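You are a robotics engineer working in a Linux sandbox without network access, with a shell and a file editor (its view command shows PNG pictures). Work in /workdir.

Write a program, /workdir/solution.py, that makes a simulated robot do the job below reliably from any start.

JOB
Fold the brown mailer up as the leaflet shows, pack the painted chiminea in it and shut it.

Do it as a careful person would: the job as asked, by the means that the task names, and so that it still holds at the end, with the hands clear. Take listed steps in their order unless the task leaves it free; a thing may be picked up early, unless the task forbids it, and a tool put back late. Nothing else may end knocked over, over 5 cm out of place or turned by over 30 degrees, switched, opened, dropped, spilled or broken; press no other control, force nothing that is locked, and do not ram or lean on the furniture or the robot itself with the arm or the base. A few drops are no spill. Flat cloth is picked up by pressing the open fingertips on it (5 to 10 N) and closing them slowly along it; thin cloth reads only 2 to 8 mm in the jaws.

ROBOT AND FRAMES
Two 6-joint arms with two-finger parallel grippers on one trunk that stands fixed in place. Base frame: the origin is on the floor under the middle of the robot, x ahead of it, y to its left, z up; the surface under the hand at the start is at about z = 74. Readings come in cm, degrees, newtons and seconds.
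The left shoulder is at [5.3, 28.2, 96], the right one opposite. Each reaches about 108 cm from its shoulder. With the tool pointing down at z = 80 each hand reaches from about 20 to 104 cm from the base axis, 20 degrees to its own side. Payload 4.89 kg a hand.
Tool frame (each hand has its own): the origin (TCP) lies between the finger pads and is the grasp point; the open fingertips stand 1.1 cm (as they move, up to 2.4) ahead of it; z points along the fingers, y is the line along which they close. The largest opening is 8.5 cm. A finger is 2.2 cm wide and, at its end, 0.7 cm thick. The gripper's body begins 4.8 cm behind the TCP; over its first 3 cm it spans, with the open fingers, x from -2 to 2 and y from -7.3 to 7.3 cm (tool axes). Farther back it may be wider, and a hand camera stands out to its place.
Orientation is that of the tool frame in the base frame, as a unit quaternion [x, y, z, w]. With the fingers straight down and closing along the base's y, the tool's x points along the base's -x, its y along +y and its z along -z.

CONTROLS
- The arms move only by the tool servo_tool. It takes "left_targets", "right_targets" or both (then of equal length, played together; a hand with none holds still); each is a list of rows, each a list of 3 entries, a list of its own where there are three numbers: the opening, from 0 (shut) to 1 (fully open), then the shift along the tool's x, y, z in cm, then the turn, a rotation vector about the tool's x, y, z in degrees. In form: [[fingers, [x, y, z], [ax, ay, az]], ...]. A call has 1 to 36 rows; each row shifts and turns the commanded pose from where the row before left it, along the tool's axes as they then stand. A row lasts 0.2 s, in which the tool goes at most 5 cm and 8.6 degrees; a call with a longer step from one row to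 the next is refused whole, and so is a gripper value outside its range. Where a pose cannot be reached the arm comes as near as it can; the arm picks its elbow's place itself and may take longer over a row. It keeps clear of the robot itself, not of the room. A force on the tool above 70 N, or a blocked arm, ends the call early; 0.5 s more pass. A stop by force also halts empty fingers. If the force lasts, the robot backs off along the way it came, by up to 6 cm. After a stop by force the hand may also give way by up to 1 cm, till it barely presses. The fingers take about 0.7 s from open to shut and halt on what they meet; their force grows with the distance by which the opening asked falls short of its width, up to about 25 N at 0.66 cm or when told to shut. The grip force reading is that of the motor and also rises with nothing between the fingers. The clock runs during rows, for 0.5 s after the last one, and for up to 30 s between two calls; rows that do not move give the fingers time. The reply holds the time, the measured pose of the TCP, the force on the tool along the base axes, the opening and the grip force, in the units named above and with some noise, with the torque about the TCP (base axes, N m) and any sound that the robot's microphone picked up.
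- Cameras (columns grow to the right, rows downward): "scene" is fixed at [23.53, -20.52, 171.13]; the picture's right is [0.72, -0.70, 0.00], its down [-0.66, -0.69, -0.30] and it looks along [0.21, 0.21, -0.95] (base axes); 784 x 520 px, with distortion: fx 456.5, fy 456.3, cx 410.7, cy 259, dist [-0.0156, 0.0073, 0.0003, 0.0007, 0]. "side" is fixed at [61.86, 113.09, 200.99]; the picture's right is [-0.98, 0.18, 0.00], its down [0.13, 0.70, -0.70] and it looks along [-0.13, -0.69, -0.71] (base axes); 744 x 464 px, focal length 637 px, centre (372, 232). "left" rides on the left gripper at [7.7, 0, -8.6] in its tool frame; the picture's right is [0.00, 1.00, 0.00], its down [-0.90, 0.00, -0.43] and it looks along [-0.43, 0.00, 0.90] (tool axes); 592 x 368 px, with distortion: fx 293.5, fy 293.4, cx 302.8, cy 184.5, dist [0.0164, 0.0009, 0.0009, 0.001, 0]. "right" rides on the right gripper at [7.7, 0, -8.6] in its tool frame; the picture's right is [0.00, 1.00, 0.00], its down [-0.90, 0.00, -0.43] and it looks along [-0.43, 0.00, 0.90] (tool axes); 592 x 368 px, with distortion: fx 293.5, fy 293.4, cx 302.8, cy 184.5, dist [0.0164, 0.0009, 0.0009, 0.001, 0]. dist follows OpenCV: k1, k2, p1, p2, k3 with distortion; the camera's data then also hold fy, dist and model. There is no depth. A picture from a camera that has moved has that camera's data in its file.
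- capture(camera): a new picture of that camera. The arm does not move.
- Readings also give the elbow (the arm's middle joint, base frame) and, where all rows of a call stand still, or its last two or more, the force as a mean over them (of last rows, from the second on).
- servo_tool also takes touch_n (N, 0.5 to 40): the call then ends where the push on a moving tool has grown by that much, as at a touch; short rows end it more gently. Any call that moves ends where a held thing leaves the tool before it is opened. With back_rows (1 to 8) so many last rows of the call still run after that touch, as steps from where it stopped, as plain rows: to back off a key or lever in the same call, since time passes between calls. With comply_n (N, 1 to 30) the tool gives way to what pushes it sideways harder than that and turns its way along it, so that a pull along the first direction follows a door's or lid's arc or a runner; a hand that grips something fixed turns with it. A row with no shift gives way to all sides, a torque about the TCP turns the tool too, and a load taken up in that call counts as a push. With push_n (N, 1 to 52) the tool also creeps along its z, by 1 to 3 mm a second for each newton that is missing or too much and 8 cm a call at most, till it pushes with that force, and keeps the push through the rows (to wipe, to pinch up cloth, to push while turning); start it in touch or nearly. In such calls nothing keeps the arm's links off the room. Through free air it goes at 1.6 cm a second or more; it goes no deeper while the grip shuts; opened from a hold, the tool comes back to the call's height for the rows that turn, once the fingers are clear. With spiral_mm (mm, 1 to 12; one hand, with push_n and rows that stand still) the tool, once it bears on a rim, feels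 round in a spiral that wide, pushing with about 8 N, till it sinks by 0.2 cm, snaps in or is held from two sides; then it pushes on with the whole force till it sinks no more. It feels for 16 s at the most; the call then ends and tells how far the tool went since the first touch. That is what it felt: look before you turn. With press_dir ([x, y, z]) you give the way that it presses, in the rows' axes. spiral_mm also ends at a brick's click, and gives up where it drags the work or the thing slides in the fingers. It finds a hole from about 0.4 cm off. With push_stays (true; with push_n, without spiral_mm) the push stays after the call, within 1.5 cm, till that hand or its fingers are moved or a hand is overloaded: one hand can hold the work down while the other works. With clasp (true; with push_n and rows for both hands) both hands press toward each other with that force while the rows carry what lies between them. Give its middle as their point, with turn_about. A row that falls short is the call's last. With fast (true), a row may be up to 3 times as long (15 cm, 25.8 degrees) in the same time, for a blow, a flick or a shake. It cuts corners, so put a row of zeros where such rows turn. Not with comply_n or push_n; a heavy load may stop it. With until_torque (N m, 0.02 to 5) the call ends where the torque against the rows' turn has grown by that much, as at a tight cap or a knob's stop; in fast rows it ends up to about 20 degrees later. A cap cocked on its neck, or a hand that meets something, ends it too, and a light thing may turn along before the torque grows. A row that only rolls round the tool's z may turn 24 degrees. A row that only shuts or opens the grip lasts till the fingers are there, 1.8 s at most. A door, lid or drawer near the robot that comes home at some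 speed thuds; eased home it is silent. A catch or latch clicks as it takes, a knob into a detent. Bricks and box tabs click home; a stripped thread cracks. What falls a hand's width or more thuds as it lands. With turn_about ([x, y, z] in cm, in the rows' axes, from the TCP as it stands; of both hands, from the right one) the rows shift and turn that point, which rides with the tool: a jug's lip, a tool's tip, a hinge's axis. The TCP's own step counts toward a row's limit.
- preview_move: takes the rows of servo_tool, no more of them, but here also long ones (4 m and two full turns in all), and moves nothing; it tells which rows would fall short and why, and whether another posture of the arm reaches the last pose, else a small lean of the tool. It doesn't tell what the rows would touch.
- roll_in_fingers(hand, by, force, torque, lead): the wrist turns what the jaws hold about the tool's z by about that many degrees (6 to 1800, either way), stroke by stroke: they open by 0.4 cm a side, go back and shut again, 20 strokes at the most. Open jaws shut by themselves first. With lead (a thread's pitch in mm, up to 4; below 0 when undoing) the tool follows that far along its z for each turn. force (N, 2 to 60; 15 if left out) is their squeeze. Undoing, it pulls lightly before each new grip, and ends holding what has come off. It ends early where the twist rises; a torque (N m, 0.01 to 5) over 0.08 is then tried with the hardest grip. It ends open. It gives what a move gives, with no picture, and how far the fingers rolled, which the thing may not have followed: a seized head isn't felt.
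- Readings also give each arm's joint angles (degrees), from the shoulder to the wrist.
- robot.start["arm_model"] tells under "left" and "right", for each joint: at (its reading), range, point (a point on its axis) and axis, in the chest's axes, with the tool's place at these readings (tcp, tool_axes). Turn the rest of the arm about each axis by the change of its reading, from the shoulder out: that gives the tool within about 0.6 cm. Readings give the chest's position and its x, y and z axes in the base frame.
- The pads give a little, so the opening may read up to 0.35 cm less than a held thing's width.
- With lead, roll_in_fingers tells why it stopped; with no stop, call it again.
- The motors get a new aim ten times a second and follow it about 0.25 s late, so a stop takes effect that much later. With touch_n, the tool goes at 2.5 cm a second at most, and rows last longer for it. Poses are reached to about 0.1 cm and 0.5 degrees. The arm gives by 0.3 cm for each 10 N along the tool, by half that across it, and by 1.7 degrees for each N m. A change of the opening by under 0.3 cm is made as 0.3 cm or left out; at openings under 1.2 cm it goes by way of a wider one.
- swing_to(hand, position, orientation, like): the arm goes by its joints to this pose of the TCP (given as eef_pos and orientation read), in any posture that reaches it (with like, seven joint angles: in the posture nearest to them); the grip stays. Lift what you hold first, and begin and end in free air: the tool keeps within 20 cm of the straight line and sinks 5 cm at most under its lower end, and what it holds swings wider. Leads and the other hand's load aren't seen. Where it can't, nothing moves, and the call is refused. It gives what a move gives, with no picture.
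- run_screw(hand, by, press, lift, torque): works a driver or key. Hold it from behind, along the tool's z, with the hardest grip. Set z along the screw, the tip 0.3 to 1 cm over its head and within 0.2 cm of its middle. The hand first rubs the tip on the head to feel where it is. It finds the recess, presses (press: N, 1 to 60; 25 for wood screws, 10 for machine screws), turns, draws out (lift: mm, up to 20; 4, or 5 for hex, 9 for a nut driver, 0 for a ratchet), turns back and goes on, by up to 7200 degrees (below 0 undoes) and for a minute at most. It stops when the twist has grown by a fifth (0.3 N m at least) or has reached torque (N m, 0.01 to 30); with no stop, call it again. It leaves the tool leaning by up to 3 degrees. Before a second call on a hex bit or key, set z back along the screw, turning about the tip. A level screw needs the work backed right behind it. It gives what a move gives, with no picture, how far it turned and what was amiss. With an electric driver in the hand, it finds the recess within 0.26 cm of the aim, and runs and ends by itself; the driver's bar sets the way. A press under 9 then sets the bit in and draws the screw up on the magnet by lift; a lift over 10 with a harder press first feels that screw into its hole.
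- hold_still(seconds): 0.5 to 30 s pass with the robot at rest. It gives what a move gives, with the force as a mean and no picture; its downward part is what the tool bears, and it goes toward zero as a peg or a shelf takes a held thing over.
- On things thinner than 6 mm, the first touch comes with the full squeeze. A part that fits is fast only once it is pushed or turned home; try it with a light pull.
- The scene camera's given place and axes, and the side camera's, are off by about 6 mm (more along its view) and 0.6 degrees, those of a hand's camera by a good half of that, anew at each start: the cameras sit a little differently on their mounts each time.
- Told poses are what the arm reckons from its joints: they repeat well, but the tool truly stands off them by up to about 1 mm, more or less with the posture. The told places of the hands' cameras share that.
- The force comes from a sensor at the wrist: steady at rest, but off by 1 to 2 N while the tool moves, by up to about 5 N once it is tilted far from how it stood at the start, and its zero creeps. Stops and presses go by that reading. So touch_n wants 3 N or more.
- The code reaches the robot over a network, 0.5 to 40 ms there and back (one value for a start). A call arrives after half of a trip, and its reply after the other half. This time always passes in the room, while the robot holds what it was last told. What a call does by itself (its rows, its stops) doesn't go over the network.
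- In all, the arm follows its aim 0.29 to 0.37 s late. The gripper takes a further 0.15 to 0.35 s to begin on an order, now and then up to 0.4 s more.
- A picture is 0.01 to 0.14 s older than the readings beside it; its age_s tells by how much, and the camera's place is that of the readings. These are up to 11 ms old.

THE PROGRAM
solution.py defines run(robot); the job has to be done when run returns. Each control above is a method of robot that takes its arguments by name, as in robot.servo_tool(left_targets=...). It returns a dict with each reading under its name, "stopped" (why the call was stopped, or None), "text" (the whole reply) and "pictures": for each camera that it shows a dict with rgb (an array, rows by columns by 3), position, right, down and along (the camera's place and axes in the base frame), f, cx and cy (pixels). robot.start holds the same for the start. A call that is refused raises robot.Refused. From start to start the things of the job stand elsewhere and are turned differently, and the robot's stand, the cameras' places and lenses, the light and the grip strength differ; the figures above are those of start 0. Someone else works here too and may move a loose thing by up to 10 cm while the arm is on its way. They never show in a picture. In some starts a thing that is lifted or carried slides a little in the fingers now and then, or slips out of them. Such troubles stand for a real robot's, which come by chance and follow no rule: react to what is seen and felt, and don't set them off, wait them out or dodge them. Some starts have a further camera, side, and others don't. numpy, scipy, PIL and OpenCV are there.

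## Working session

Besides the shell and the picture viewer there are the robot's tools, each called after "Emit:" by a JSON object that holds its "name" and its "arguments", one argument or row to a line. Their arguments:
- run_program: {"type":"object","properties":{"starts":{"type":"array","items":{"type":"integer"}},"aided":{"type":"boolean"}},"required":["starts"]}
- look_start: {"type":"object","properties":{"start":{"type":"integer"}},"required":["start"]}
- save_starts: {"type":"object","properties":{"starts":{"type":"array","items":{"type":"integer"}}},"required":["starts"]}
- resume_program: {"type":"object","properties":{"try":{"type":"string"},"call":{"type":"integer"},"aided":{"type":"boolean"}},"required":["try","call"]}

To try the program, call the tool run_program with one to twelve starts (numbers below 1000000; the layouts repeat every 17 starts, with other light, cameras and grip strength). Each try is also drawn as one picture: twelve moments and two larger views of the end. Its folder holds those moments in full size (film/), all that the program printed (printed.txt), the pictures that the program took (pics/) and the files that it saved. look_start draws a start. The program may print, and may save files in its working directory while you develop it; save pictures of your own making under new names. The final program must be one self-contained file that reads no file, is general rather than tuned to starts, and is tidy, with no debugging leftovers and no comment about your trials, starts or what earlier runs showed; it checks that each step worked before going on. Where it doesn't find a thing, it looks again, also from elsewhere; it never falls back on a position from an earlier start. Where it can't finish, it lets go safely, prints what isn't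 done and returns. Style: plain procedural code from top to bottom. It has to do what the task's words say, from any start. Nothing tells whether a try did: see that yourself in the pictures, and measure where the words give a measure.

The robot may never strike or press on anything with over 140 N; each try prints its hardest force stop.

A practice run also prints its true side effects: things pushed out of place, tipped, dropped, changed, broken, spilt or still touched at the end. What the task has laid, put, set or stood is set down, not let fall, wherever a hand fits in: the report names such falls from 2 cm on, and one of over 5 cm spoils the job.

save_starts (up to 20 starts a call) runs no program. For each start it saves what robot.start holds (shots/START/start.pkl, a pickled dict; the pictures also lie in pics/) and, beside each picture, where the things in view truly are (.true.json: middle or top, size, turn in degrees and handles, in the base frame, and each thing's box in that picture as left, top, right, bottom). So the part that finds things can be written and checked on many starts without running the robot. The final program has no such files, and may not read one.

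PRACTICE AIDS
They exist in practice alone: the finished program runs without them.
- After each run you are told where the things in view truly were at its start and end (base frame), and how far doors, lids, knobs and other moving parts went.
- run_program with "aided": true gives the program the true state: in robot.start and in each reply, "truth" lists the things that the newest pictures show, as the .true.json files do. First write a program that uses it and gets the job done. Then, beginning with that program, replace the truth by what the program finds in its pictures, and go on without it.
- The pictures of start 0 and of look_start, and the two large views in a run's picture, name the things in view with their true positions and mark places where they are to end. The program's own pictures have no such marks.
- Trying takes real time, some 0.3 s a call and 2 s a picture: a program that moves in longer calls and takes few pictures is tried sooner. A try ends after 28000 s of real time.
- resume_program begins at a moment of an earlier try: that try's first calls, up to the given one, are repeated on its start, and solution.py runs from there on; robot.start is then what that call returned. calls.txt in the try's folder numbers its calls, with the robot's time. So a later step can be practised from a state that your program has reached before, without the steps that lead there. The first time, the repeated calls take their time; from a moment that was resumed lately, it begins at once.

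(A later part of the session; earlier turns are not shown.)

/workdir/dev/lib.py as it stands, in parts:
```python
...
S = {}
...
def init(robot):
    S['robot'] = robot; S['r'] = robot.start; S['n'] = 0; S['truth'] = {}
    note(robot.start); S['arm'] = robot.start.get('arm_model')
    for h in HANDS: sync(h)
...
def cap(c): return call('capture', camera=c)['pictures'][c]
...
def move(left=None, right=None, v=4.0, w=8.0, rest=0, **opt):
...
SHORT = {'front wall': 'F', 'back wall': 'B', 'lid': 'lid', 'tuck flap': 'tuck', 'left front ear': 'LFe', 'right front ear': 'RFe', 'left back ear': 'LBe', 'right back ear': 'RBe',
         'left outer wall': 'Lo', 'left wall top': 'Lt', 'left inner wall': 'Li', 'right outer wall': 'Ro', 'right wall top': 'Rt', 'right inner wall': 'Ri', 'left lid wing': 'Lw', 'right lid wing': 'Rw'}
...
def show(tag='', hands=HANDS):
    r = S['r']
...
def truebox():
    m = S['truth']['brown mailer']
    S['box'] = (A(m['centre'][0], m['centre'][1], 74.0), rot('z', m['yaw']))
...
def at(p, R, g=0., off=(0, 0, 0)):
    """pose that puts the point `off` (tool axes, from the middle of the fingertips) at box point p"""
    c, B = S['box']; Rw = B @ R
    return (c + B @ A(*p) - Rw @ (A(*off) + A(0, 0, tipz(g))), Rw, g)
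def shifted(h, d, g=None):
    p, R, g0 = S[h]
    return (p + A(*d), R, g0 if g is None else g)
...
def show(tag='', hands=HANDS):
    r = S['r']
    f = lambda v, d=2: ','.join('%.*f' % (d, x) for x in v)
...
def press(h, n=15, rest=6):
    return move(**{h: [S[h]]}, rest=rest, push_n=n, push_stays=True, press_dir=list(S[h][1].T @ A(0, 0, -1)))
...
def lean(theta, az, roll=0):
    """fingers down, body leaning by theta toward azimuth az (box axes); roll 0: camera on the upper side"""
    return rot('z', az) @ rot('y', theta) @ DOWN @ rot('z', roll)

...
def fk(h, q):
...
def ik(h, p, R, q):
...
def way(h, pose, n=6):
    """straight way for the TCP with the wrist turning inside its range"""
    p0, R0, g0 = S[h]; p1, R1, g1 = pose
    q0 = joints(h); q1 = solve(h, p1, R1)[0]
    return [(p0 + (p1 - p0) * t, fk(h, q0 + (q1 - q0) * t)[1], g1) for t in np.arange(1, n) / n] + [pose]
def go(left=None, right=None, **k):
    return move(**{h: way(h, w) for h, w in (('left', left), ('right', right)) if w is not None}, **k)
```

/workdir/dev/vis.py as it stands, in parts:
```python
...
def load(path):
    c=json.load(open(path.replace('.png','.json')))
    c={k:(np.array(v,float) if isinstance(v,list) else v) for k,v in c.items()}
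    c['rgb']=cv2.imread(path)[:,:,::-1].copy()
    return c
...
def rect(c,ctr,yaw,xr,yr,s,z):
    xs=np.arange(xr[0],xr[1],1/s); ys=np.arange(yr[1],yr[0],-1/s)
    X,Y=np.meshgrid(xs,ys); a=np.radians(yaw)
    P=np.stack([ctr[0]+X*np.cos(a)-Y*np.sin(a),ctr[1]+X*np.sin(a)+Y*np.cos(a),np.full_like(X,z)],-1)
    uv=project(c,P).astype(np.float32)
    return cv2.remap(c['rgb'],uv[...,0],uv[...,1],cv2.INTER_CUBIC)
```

```bash
cd /workdir; ls; cat dev/lib.py
```

```text
dev
pics
runs
shots
solution.py
start0
import numpy as np, cv2, pickle, os, sys
from scipy.spatial.transform import Rotation as Rot
np.set_printoptions(precision=2, suppress=True, linewidth=200)
A = lambda *v: np.array(v, float)
S = {}
HANDS = ('left', 'right')
DOWN = np.diag([-1., 1, -1])
def rot(ax, deg): return Rot.from_euler(ax, deg, degrees=True).as_matrix()
def unit(v): return np.asarray(v, float) / np.linalg.norm(v)
def frame(z, y):
    z = unit(z); y = unit(np.asarray(y, float) - z * (z @ y))
    return np.column_stack([np.cross(y, z), y, z])
def meas(h):
    r = S['r']
    return np.array(r[h + '_eef_pos'], float), Rot.from_quat(r[h + '_orientation']).as_matrix()
def sync(h):
    S[h] = (*meas(h), S[h][2] if h in S else S['r'][h + '_grip_width'] / 8.5)
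def init(robot):
    S['robot'] = robot; S['r'] = robot.start; S['n'] = 0; S['truth'] = {}
    note(robot.start); S['arm'] = robot.start.get('arm_model')
    for h in HANDS: sync(h)
def note(r):
    for t in r.get('truth', []) or []:
        t = dict(t); t['n'] = S['n']; S['truth'][t['name']] = t
def call(name, **k):
    S['n'] += 1
    r = getattr(S['robot'], name)(**k)
    note(r)
    ex = [l for l in extra(r) if l.strip()]
    if ex and name != 'capture': print('   #%d' % S['n'], *ex)
    open('log.txt', 'a').write('#%d %s %s\n%s\n' % (S['n'], name, {a: b for a, b in k.items() if 'targets' not in a}, r['text']))
    if 'left_eef_pos' in r: S['r'] = r
    return r
def cap(c): return call('capture', camera=c)['pictures'][c]
def ang(R0, R1): return np.degrees(np.linalg.norm(Rot.from_matrix(R0.T @ R1).as_rotvec()))
def move(left=None, right=None, v=4.0, w=8.0, rest=0, **opt):
    paths = {h: p for h, p in (('left', left), ('right', right)) if p is not None}
    m = max(map(len, paths.values()))
    rows = {h: [] for h in paths}
    cur = {h: S[h] for h in paths}
    for i in range(m):
        nxt = {h: p[min(i, len(p) - 1)] for h, p in paths.items()}
        n = int(max(1, *[np.ceil(max(np.linalg.norm(nxt[h][0] - cur[h][0]) / v, ang(cur[h][1], nxt[h][1]) / w) - 1e-6) for h in paths]))
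        for h in paths:
            (p0, R0, g0), (p1, R1, g1) = cur[h], nxt[h]
            rv = Rot.from_matrix(R0.T @ R1).as_rotvec() / n
            Rc = R0
            for k in range(n):
                rows[h].append([float(np.clip(g1, 0, 1)), (Rc.T @ (p1 - p0) / n).tolist(), np.degrees(rv).tolist()])
                Rc = Rc @ Rot.from_rotvec(rv).as_matrix()
        cur = nxt
    for h in paths: rows[h] += [[rows[h][-1][0], [0, 0, 0], [0, 0, 0]]] * rest
    N = len(next(iter(rows.values())))
    for i in range(0, N, 36):
        r = call('servo_tool', **{h + '_targets': rows[h][i:i + 36] for h in paths}, **opt)
        short = 'out of reach' in r['text']
        if r['stopped'] or short: break
    for h in paths: S[h] = cur[h]
    if r['stopped'] or short or 'push_n' in opt or 'comply_n' in opt:
        for h in paths: sync(h)
    r['bad'] = short or (bool(r['stopped']) and 'as much as was asked' not in r['stopped'])
    return r
def extra(r):
    return [l for l in r['text'].split('\n') if not l.startswith(('time_s', 'left_', 'right_', 'chest', 'truth')) and 'joints allow' not in l and 'stops so far' not in l and 'as much as was asked' not in l]
SHORT = {'front wall': 'F', 'back wall': 'B', 'lid': 'lid', 'tuck flap': 'tuck', 'left front ear': 'LFe', 'right front ear': 'RFe', 'left back ear': 'LBe', 'right back ear': 'RBe',
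         'left outer wall': 'Lo', 'left wall top': 'Lt', 'left inner wall': 'Li', 'right outer wall': 'Ro', 'right wall top': 'Rt', 'right inner wall': 'Ri', 'left lid wing': 'Lw', 'right lid wing': 'Rw'}
def angles():
    T = S['truth']; out = []
    for k, s in SHORT.items():
        t = T.get('brown mailer ' + k)
        if t and abs(t['now']) > 0.9: out.append('%s=%.0f%s' % (s, t['now'], '' if t['n'] == S['n'] else '?'))
    m = T.get('brown mailer')
    if m: out.append('box %s %s t%s%s' % (m['centre'], m['yaw'], m['tilt'], '' if m['n'] == S['n'] else '?'))
    return ' '.join(out)
def show(tag='', hands=HANDS):
    r = S['r']
    print('%d %s t=%.1f' % (S['n'], tag, r['time_s']), *['| %s d%s F%s w%.2f' % (h[0], meas(h)[0] - S[h][0], np.array(r[h + '_contact_force']), r[h + '_grip_width']) for h in hands], '|', angles())
def truebox():
    m = S['truth']['brown mailer']
    S['box'] = (A(m['centre'][0], m['centre'][1], 74.0), rot('z', m['yaw']))
def tipz(g):
    return np.interp(g, (0, .1, .25, .5, .75, 1), (2.38, 2.43, 2.42, 2.24, 1.79, 1.09))
def at(p, R, g=0., off=(0, 0, 0)):
    """pose that puts the point `off` (tool axes, from the middle of the fingertips) at box point p"""
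    c, B = S['box']; Rw = B @ R
    return (c + B @ A(*p) - Rw @ (A(*off) + A(0, 0, tipz(g))), Rw, g)
def shifted(h, d, g=None):
    p, R, g0 = S[h]
    return (p + A(*d), R, g0 if g is None else g)
def save(name):
    d = {k: v for k, v in S.items() if k != 'robot'}
    pickle.dump(d, open('ck_%s.pkl' % name, 'wb')); print('CHECKPOINT', name, 'call', S['n'])
def load(robot, run, name):
    S.update(pickle.load(open('/workdir/runs/%s/ck_%s.pkl' % (run, name), 'rb')))
    S['robot'] = robot; S['r'] = robot.start

def tip(h):
    c, B = S['box']; p, R = meas(h)
    return B.T @ (p + R[:, 2] * tipz(S[h][2]) - c)
def fbox(h): return S['box'][1].T @ np.array(S['r'][h + '_contact_force'])
def show(tag='', hands=HANDS):
    r = S['r']
    f = lambda v, d=2: ','.join('%.*f' % (d, x) for x in v)
    print('%d %s t=%.0f' % (S['n'], tag, r['time_s']), *['| %s (%s) F(%s) w%.2f' % (h[0], f(tip(h)), f(fbox(h), 1), r[h + '_grip_width']) for h in hands], '|', angles())
def press(h, n=15, rest=6):
    return move(**{h: [S[h]]}, rest=rest, push_n=n, push_stays=True, press_dir=list(S[h][1].T @ A(0, 0, -1)))
def bd(*d): return S['box'][1] @ A(*d)
def drag(h, c1, yaw1, n=8, v=1, w=3):
    truebox()
    c0,B0=S['box']; p,R,g=S[h]; B1=rot('z',yaw1); c1=A(*c1,74)
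    return move(**{h:[(c1+B1@B0.T@(p-c0),B1@B0.T@R,g)]},v=v,w=w,push_n=n,press_dir=list(R.T@A(0,0,-1)))

def lean(theta, az, roll=0):
    """fingers down, body leaning by theta toward azimuth az (box axes); roll 0: camera on the upper side"""
    return rot('z', az) @ rot('y', theta) @ DOWN @ rot('z', roll)

def _prism(poly, xw, step=.12):
    P = np.array(poly, float); out = []
    for a, b in zip(P, np.roll(P, -1, 0)):
        for t in np.linspace(0, 1, max(2, int(np.linalg.norm(b - a) / step) + 1)):
            q = a + (b - a) * t
            out += [(x, q[0], q[1]) for x in (-xw, 0, xw)]
    return out
def _link(a, b, r, xw):
    a, b = A(*a), A(*b); d = unit(b - a) * r; n = A(-d[1], d[0])
    return _prism([a - d, a - .7 * d + .7 * n, a + n, b + n, b + .7 * d + .7 * n, b + d, b + .7 * d - .7 * n, b - n, a - n, a - .7 * d - .7 * n], xw, .3)
_G = {}
def grip_points(g):
    """points on the gripper, tool axes, from the middle of the fingertips"""
    if g in _G: return _G[g]
    h = 4.25 * g; T = tipz(g)
    f = _prism([(h, 0), (h + .43, 0), (h + .7, -.35), (h + .7, -4.3), (h, -4.3)], 1.1)
    f += _prism([(h + .7, -.4), (h + 1.3, -1.0), (h + 1.3, -4.3), (h + .7, -4.3)], .75)
    f += _prism([(h + .1, -4.2), (h + 1.5, -4.1), (h + 3.0, -4.8), (h + 3.1, -5.8), (h + .1, -5.8)], 1.3, .3)
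    f += _link((h + .8, -5.1), (1.3, -9.2 - T), .6, 1.9)
    e = (np.interp(g, (0, .5, 1), (5.8, 6.4, 6.5)), np.interp(g, (0, .5, 1), (-7.1, -8.3, -9.7)) - T)
    f += _link((h + 2.6, -5.3), e, .6, 1.2)
    f = np.array(f); f = np.vstack([f, f * A(1, -1, 1)])
    b = _prism([(-2.5, -4.8), (2.5, -4.8), (4.2, -8.5), (-4.2, -8.5)], 2.0, .4)
    b += [(3.8 * np.cos(a), 3.8 * np.sin(a), z) for a in np.linspace(0, 6.28, 24) for z in np.arange(-9.5, -21, -1)]
    b += [(x, y, z) for x in np.linspace(-5.5, -3.3, 3) for y in np.linspace(-1.6, 1.6, 4) for z in np.linspace(-13, -8.3, 5)]
    b += [tuple(A(7.7, 0, -8.6) + a * A(-.43, 0, .9) + c * A(.9, 0, .43) + A(0, y, 0)) for a in np.linspace(-3.6, 0.2, 5) for c in np.linspace(-1.3, 1.3, 4) for y in np.linspace(-1.4, 1.4, 4)]
    _G[g] = np.vstack([f, np.array(b) - A(0, 0, T)])
    return _G[g]
def push_pose(hinge, u0, n0, phi, L, s, r, R, g=0., span=(-99, 99), gap=0., t=.14):
    """tip at radius r and s along the hinge, just touching the outer face of a panel of length L folded by phi from u0 toward n0"""
    u0, n0 = A(*u0), A(*n0); a = np.radians(phi)
    u = u0 * np.cos(a) + n0 * np.sin(a); n = n0 * np.cos(a) - u0 * np.sin(a); e = np.abs(np.cross(u0, n0))
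    P = grip_points(g) @ R.T
    m = (P @ u + r <= L) & (P @ e + s >= span[0]) & (P @ e + s <= span[1])
    return at(A(*hinge) + e * s + u * r - n * ((P[m] @ n).max() + t + gap), R, g)
def push_pose(hinge, u0, n0, phi, L, s, depth, R, g=0., span=(-99, 99), gap=0., t=.14):
    """fingertips `depth` past the free edge and s along the hinge, just touching the outer face of a panel of length L folded by phi from u0 toward n0"""
    u0, n0 = A(*u0), A(*n0); a = np.radians(phi)
    u = u0 * np.cos(a) + n0 * np.sin(a); n = n0 * np.cos(a) - u0 * np.sin(a); e = np.abs(np.cross(u0, n0))
    z = unit((R[:, 2] @ u, R[:, 2] @ n))
    m = unit(A(z[1], -z[0]) + A(0, 1)) if z[1] < 0 else A(0, 1)
    q = A(L, 0) + depth * (z if z[1] < 0 else A(-1, 0))
    P = grip_points(g) @ R.T
    P = P[(P @ e + s >= span[0]) & (P @ e + s <= span[1])]
    Q = np.column_stack([P @ u, P @ n]) + q
    mm = np.where(np.abs(m) < 1e-6, 1e-6, m)
    t0, t1 = (A(0, -t) - Q) / mm, (A(L, t) - Q) / mm
    lo, hi = np.minimum(t0, t1).max(1), np.maximum(t0, t1).min(1)
    q = q + m * (lo[lo <= hi].min() - gap)
    return at(A(*hinge) + e * s + u * q[0] + n * q[1], R, g)

def fk(h, q):
    m = S['arm'][h]; R = np.eye(3); t = np.zeros(3); pts = []; axes = []
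    for i in range(7):
        a, p = A(*m['axis'][i]), A(*m['point'][i]) + A(0, 0, 96)
        pts.append(R @ p + t); axes.append(R @ a)
        if i != 2:
            Q = Rot.from_rotvec(unit(a) * np.radians(q[i] - m['at'][i])).as_matrix()
            t = t + R @ (p - Q @ p); R = R @ Q
    return R @ (A(*m['tcp']) + A(0, 0, 96)) + t, R @ np.array(m['tool_axes']).T, np.array(pts), np.array(axes)
def ik(h, p, R, q):
    q = np.array(q, float)
    for _ in range(60):
        p1, R1, pts, axes = fk(h, q)
        e = np.r_[p - p1, 30 * Rot.from_matrix(R @ R1.T).as_rotvec()]
        if np.linalg.norm(e) < .02: break
        J = np.vstack([np.cross(axes, p1 - pts).T, 30 * axes.T])
        d = J.T @ np.linalg.solve(J @ J.T + .5 * np.eye(6), e)
        q += np.degrees(d * min(1, .3 / np.abs(d).max()))
    return q, np.linalg.norm(e)
def joints(h): return A(*S['r'][h + '_joint angles'])
def solve(h, p, R, q=None):
    q = joints(h) if q is None else q
    p0, R0 = fk(h, q)[:2]
    tilt = Rot.align_vectors([R[:, 2]], [R0[:, 2]])[0]
    for t in (.25, .5, .75, 1):
        q, e = ik(h, p0 + (p - p0) * t, Rot.from_rotvec(tilt.as_rotvec() * t).as_matrix() @ R0, q)
    M = fk(h, q)[1].T @ R
    q[6] = (q[6] - np.degrees(np.arctan2(M[1, 0], M[0, 0])) + 180) % 360 - 180
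    return ik(h, p, R, q)
def way(h, pose, n=6):
    """straight way for the TCP with the wrist turning inside its range"""
    p0, R0, g0 = S[h]; p1, R1, g1 = pose
    q0 = joints(h); q1 = solve(h, p1, R1)[0]
    return [(p0 + (p1 - p0) * t, fk(h, q0 + (q1 - q0) * t)[1], g1) for t in np.arange(1, n) / n] + [pose]
def go(left=None, right=None, **k):
    return move(**{h: way(h, w) for h, w in (('left', left), ('right', right)) if w is not None}, **k)
```

View /workdir/start0/pics/000_scene.png

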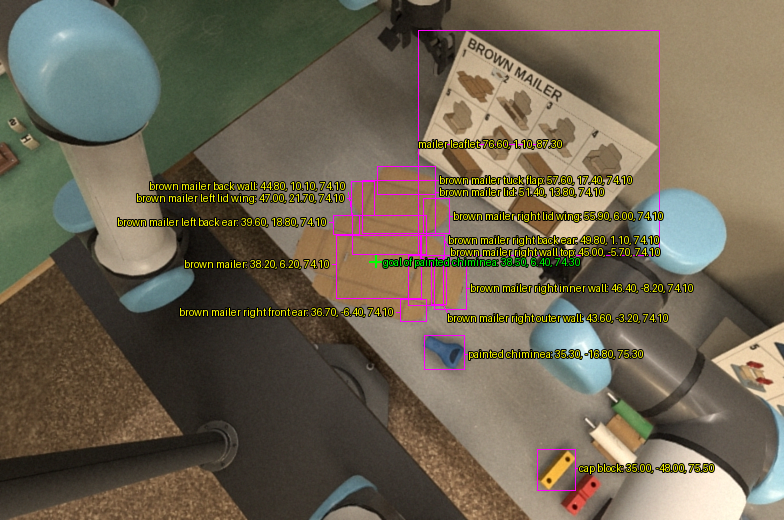

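```bash
cd /workdir; ls shots/0 shots/0/pics runs; python3 -c "
import json
d=json.load(open('shots/0/pics/000_scene.true.json'))
for t in (d if isinstance(d,list) else d.get('things',d)): print(t)
" | cut -c1-420; ls dev pics; cat dev/vis.py dev/mont.py
```

```text
runs:
002_start1
003_start1
004_start3
005_start11
006_start11
007_start11
008_start11
009_start3
010_start3
011_start3
012_start11
013_start3
014_start3
015_start3
016_start3
017_start3

shots/0:
pics
start.pkl

shots/0/pics:
000_left.json
000_left.png
000_left.true.json
000_right.json
000_right.png
000_right.true.json
000_scene.json
000_scene.png
000_scene.true.json
000_side.json
000_side.png
000_side.true.json
{'name': 'brown mailer', 'centre': [38.2, 6.2, 74.1], 'size': [16.6, 10.3, 0.3], 'yaw': -60.0, 'tilt': 0, 'foot_top_z': [74.0, 74.3], 'box': [336, 235, 421, 298]}
{'name': 'painted chiminea', 'centre': [35.3, -16.8, 75.3], 'size': [5.4, 8.1, 2.6], 'yaw': 17.0, 'tilt': 0, 'foot_top_z': [74.0, 76.6], 'box': [424, 335, 464, 369]}
{'name': 'brown mailer inside', 'top': [38.5, 6.4, 74.3], 'size': [12.2, 7.6], 'yaw': -60.0}
{'name': 'brown mailer tuck flap', 'centre': [57.6, 17.4, 74.1], 'handles': [[58.8, 18.1, 74.1]], 'moves': 'turns', 'axis': [0.5, -0.87, 0.0], 'pivot': [55.7, 16.3, 74.1], 'now': -0.0, 'shut_open': [90.0, 0.0], 'box': [377, 166, 435, 194]}
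{'name': 'mailer leaflet', 'centre': [76.6, 1.1, 87.3], 'size': [42.0, 19.3, 26.5], 'yaw': -82.0, 'tilt': 0, 'foot_top_z': [74.0, 100.5], 'box': [418, 30, 659, 255]}
{'name': 'brown mailer lid', 'centre': [51.4, 13.8, 74.1], 'moves': 'turns', 'axis': [0.5, -0.87, 0.0], 'pivot': [47.0, 11.3, 74.1], 'now': -0.0, 'shut_open': [90.0, 0.0], 'box': [362, 180, 435, 233]}
{'name': 'brown mailer left lid wing', 'centre': [47.0, 21.7, 74.1], 'handles': [[47.1, 23.6, 74.1]], 'moves': 'turns', 'axis': [0.87, 0.5, 0.0], 'pivot': [47.6, 20.0, 74.1], 'now': 0.0, 'shut_open': [90.0, 0.0], 'box': [351, 181, 374, 215]}
{'name': 'brown mailer right lid wing', 'centre': [55.9, 6.0, 74.1], 'handles': [[57.7, 5.2, 74.1]], 'moves': 'turns', 'axis': [-0.87, -0.5, 0.0], 'pivot': [54.8, 7.5, 74.1], 'now': 0.0, 'shut_open': [90.0, 0.0], 'box': [423, 198, 449, 233]}
{'name': 'brown mailer right inner wall', 'centre': [46.4, -8.2, 74.1], 'handles': [[47.3, -9.7, 74.1]], 'moves': 'turns', 'axis': [-0.87, -0.5, 0.0], 'pivot': [45.2, -6.0, 74.1], 'now': 0.0, 'shut_open': [90.0, 0.0], 'box': [434, 263, 466, 309]}
{'name': 'brown mailer back wall', 'centre': [44.8, 10.1, 74.1], 'moves': 'turns', 'axis': [0.5, -0.87, 0.0], 'pivot': [42.6, 8.8, 74.1], 'now': -0.0, 'shut_open': [90.0, 0.0], 'box': [352, 215, 426, 254]}
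{'name': 'brown mailer right wall top', 'centre': [45.0, -5.7, 74.1], 'moves': 'turns', 'axis': [-0.87, -0.5, 0.0], 'pivot': [44.8, -5.4, 74.1], 'now': -0.0, 'shut_open': [90.0, 0.0], 'box': [431, 262, 446, 304]}
{'name': 'brown mailer left back ear', 'centre': [39.6, 18.8, 74.1], 'handles': [[38.4, 20.1, 74.1]], 'moves': 'turns', 'axis': [0.87, 0.5, 0.0], 'pivot': [40.9, 17.0, 74.1], 'now': 0.0, 'shut_open': [90.0, 0.0], 'box': [333, 215, 359, 234]}
{'name': 'brown mailer right outer wall', 'centre': [43.6, -3.2, 74.1], 'moves': 'turns', 'axis': [-0.87, -0.5, 0.0], 'pivot': [42.3, -1.0, 74.1], 'now': -0.0, 'shut_open': [90.0, 0.0], 'box': [408, 255, 443, 305]}
{'name': 'brown mailer right front ear', 'centre': [36.7, -6.4, 74.1], 'handles': [[37.9, -7.7, 74.1]], 'moves': 'turns', 'axis': [-0.87, -0.5, 0.0], 'pivot': [35.4, -4.6, 74.1], 'now': -0.0, 'shut_open': [90.0, 0.0], 'box': [400, 299, 426, 321]}
{'name': 'brown mailer right back ear', 'centre': [49.8, 1.1, 74.1], 'handles': [[50.3, -0.6, 74.1]], 'moves': 'turns', 'axis': [-0.87, -0.5, 0.0], 'pivot': [48.9, 3.2, 74.1], 'now': 0.0, 'shut_open': [90.0, 0.0], 'box': [420, 235, 444, 258]}
{'name': 'cap block', 'centre': [35.0, -48.0, 75.5], 'size': [2.0, 7.8, 3.0], 'yaw': -90.0, 'tilt': 0, 'foot_top_z': [74.0, 77.0], 'box': [537, 449, 575, 490]}
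dev:
__pycache__
lib.py
mont.py
vis.py

pics:
import cv2, json, numpy as np
def load(path):
    c=json.load(open(path.replace('.png','.json')))
    c={k:(np.array(v,float) if isinstance(v,list) else v) for k,v in c.items()}
    c['rgb']=cv2.imread(path)[:,:,::-1].copy()
    return c
def project(c,P):
    P=np.asarray(P,float)-c['position']
    z=P@c['along']; x=P@c['right']/z; y=P@c['down']/z
    if 'dist' in c:
        k1,k2,p1,p2,k3=c['dist']; r2=x*x+y*y; k=1+k1*r2+k2*r2*r2+k3*r2**3
        x,y=x*k+2*p1*x*y+p2*(r2+2*x*x), y*k+p1*(r2+2*y*y)+2*p2*x*y
    return np.stack([c['cx']+c['f']*x, c['cy']+c.get('fy',c['f'])*y],-1)
def rect(c,ctr,yaw,xr,yr,s,z):
    xs=np.arange(xr[0],xr[1],1/s); ys=np.arange(yr[1],yr[0],-1/s)
    X,Y=np.meshgrid(xs,ys); a=np.radians(yaw)
    P=np.stack([ctr[0]+X*np.cos(a)-Y*np.sin(a),ctr[1]+X*np.sin(a)+Y*np.cos(a),np.full_like(X,z)],-1)
    uv=project(c,P).astype(np.float32)
    return cv2.remap(c['rgb'],uv[...,0],uv[...,1],cv2.INTER_CUBIC)
import sys,glob,cv2,numpy as np,json,os
sys.path.insert(0,'/workdir/dev')
from vis import *
# usage: mont.py run cams(comma) x,y,z halfsize first last
run=glob.glob('/workdir/runs/%s*'%sys.argv[1])[0]; cams=sys.argv[2].split(',')
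P=np.array(eval(sys.argv[3]),float); hs=float(sys.argv[4])
fs=[f for f in sorted(glob.glob(run+'/pics/*.png')) if f.split('_')[-1][:-4] in cams and not os.path.basename(f).startswith('000')]
if len(sys.argv)>5: fs=eval('fs[%s]'%sys.argv[5])
W=int(os.environ.get('W',400)); NC=int(os.environ.get('NC',4)); out=[]
for f in fs:
    c=load(f); im=c['rgb'][:,:,::-1]
    if 'left' in f or 'right' in f:
        t=np.zeros((W,W,3),np.uint8); k=cv2.resize(im,(W,W*368//592),interpolation=cv2.INTER_AREA); t[:k.shape[0]]=k
    else:
        u=project(c,P); r=c['f']*hs/np.linalg.norm(P-c['position']); s=W/(2*r)
        t=cv2.warpAffine(im,np.array([[s,0,W/2-s*u[0]],[0,s,W/2-s*u[1]]]),(W,W),flags=cv2.INTER_CUBIC)
    t=((t/255.)**.7*255).astype(np.uint8)
    cv2.putText(t,os.path.basename(f)[:-4],(4,14),0,.5,(0,0,255),1); out.append(t)
NC=min(NC,len(out))
while len(out)%NC: out.append(out[0]*0)
cv2.imwrite('/tmp/a.png',np.vstack([np.hstack(out[i:i+NC]) for i in range(0,len(out),NC)]))
```

View /workdir/start0/pics/000_side.png

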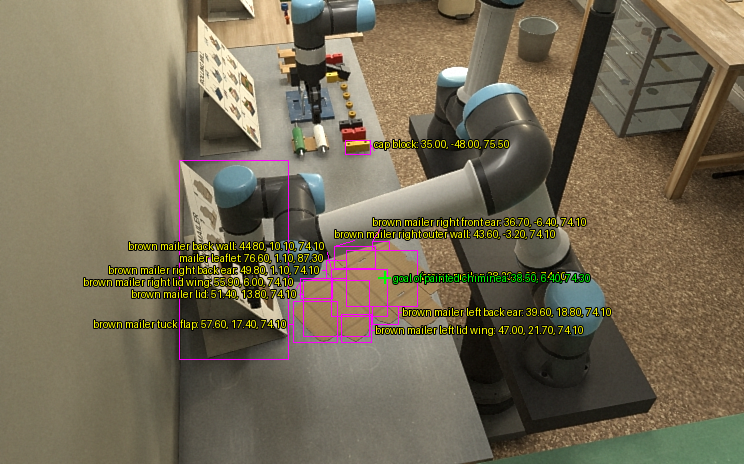

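```bash
cd /workdir; cat > dev/layouts.py <<'E'
import sys,json,glob,cv2,numpy as np,pickle
sys.path.insert(0,'/workdir/dev')
from vis import *
out=[]
for s in range(17):
    T={}
    for f in glob.glob('shots/%d/pics/*.true.json'%s):
        d=json.load(open(f))
        for t in (d if isinstance(d,list) else d['things']): T[t['name']]=t
    L=T['mailer leaflet']; a=np.radians(L['yaw']); u=np.array([np.cos(a),np.sin(a)]); v=np.array([-u[1],u[0]])
    c=np.array(L['centre'][:2]); 
    print(s,'box',T['brown mailer']['centre'][:2],T['brown mailer']['yaw'],'chim',T['painted chiminea']['centre'][:2],T['painted chiminea']['yaw'],'leaf',(c-u*21-v*L['size'][1]/2).round(),(c+u*21-v*L['size'][1]/2).round(), 'side' if glob.glob('shots/%d/pics/*side.png'%s) else '')
    c=load('shots/%d/pics/000_scene.png'%s)
    im=rect(c,(0,0),-90,(-75,45),(0,100),2.6,74)[:,:,::-1].copy()
    im=((im/255.)**.7*255).astype(np.uint8)
    for x in range(0,100,20): cv2.line(im,(0,int((100-x)*2.6)),(8,int((100-x)*2.6)),(0,0,255),1)
    cv2.circle(im,(int(75*2.6),int((100-45)*2.6)),2,(0,0,255),-1)
    cv2.putText(im,str(s),(4,14),0,.5,(0,0,255),1); out.append(im)
out+=[out[0]*0]*3
cv2.imwrite('/tmp/a.png',np.vstack([np.hstack(out[i:i+5]) for i in range(0,20,5)]))
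E
python3 dev/layouts.py; python3 -c "
import pickle
d=pickle.load(open('shots/0/start.pkl','rb')); print(d['arm_model']['left']); print(d['arm_model']['right']['range'])"
```

```text
0 box [38.2, 6.2] -60.0 chim [35.3, -16.8] 17.0 leaf [64. 21.] [ 70. -21.] side
1 box [33.5, 13.4] -108.0 chim [49.2, -11.1] -53.0 leaf [63. 38.] [60. -4.] side
2 box [45.1, 6.2] -126.0 chim [38.2, -18.1] -80.0 leaf [74. 36.] [75. -6.] side
{'at': [3.03, 23.0, 0.0, 84.16, 107.18, 89.99, 3.04], 'range': [[-170.0, 170.0], [-95.0, 112.0], [0.0, 0.0], [2.0, 164.0], [-66.0, 273.0], [-170.0, 170.0], [-175.0, 175.0]], 'point': [[6.0, 42.0, 0.0], [5.27, 28.22, 0.0], [5.27, 28.22, 0.0], [22.55, 40.42, 39.12], [59.95, 38.45, 27.55], [59.28, 25.76, 27.55], [69.27, 25.23, 17.55]], 'axis': [[0.0, 0.0, -1.0], [0.0528, 0.9986, 0.0], [0.0, 0.0, 0.0], [0.0528, 0.9986, 0.0], [-0.0528, -0.9986, 0.0], [0.9986, -0.0528, 0.0002], [-0.0002, 0.0003, 1.0]], 'slides': [False, False, False, False, False, False, False], 'tcp': [69.27, 25.23, 3.35], 'tool_axes': [[-1.0, -0.0002, -0.0002], [-0.0002, 1.0, -0.0003], [0.0002, -0.0003, -1.0]]}
[[-170.0, 170.0], [-95.0, 112.0], [0.0, 0.0], [2.0, 164.0], [-66.0, 273.0], [-170.0, 170.0], [-175.0, 175.0]]Traceback (most recent call last):
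  File "/workdir/dev/layouts.py", line 10, in <module>
    L=T['mailer leaflet']; a=np.radians(L['yaw']); u=np.array([np.cos(a),np.sin(a)]); v=np.array([-u[1],u[0]])
      ~^^^^^^^^^^^^^^^^^^
KeyError: 'mailer leaflet'
```

View /tmp/a.png

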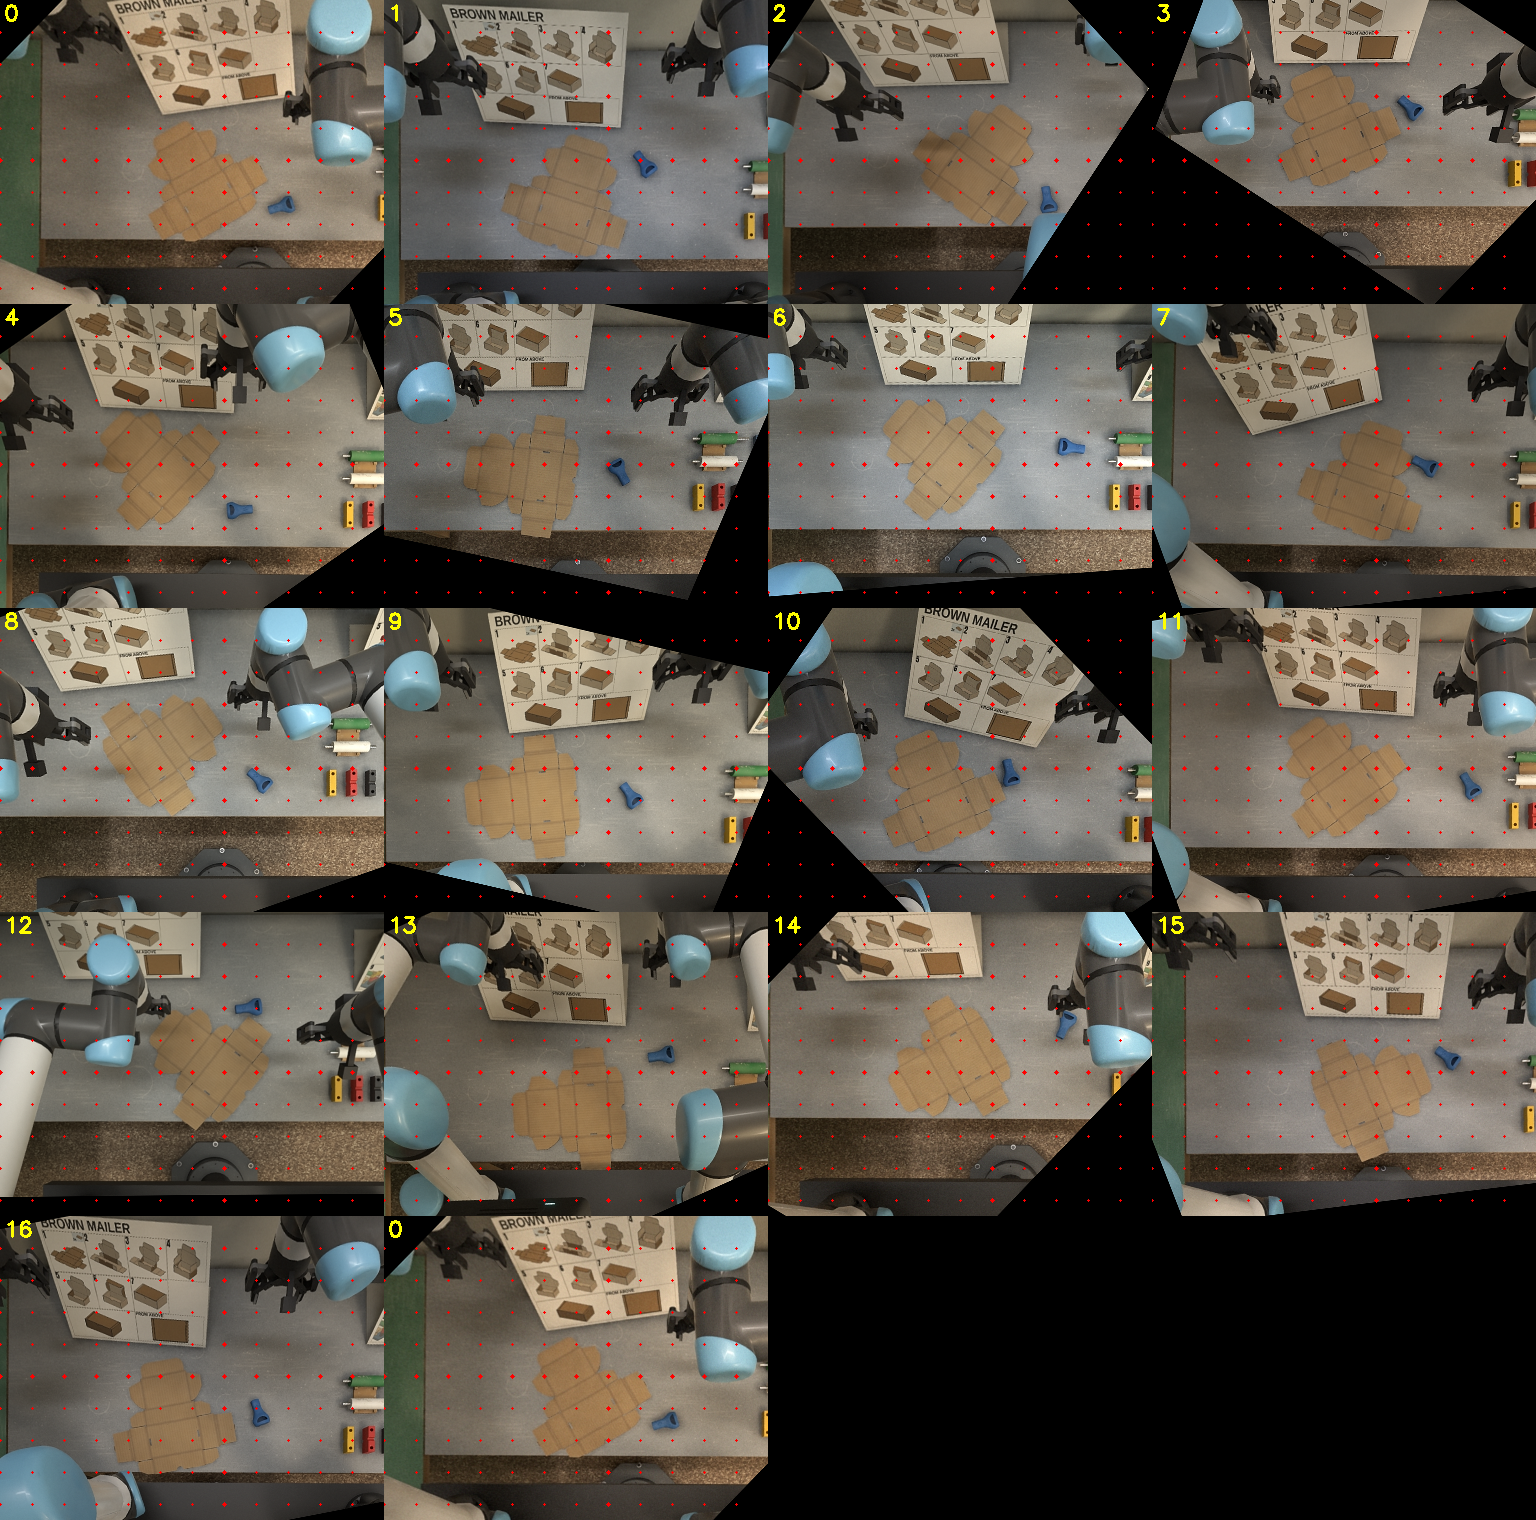

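```bash
cd /workdir; python3 - <<'E'
import re
s=open('dev/lib.py').read()
old=s[s.index("    M = fk(h, q)[1].T @ R"):s.index("def way(")]
new='''    M = fk(h, q)[1].T @ R
    q[6] -= np.degrees(np.arctan2(M[1, 0], M[0, 0]))
    q, e = ik(h, p, R, q)
    q[6] = (q[6] + 180) % 360 - 180
    return q, e
'''
s=s.replace(old,new)
open('dev/lib.py','w').write(s)
E
cat > solution.py <<'E'
import sys; sys.path.insert(0,'/workdir/dev')
from lib import *
def raw(*names):
    T=S['truth']
    return ' '.join('%s=%s/%s'%(SHORT[n],T['brown mailer '+n]['now'],T['brown mailer '+n].get('handles',[T['brown mailer '+n]['centre']])[0][2]) for n in names if 'brown mailer '+n in T)
def run(robot):
    init(robot); truebox()
    R=lean(0,0,180)
    print([k for k in S['truth']])
    cap('side')
    for pt,names in (((0,-14),()),((0,5.1),('back wall','lid','tuck flap')),((12.8,0),('right outer wall','right wall top','right inner wall')),((8.4,0),('right outer wall','right wall top','right inner wall'))):
        h='left'
        R=lean(0,0,0) if pt[0] else lean(0,90,0)
        go(left=at((*pt,8),R))
        move(left=[at((*pt,.8),R)],rest=2)
        move(left=[at((*pt,-.5),R)],v=.15,touch_n=3)
        show('touch',[h])
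        for n in (10,25,50):
            press(h,n,rest=10); show('press %d'%n,[h]); print('    ',raw(*names))
        move(left=[shifted(h,(0,0,8))])
E
```

```text
(no output)
```

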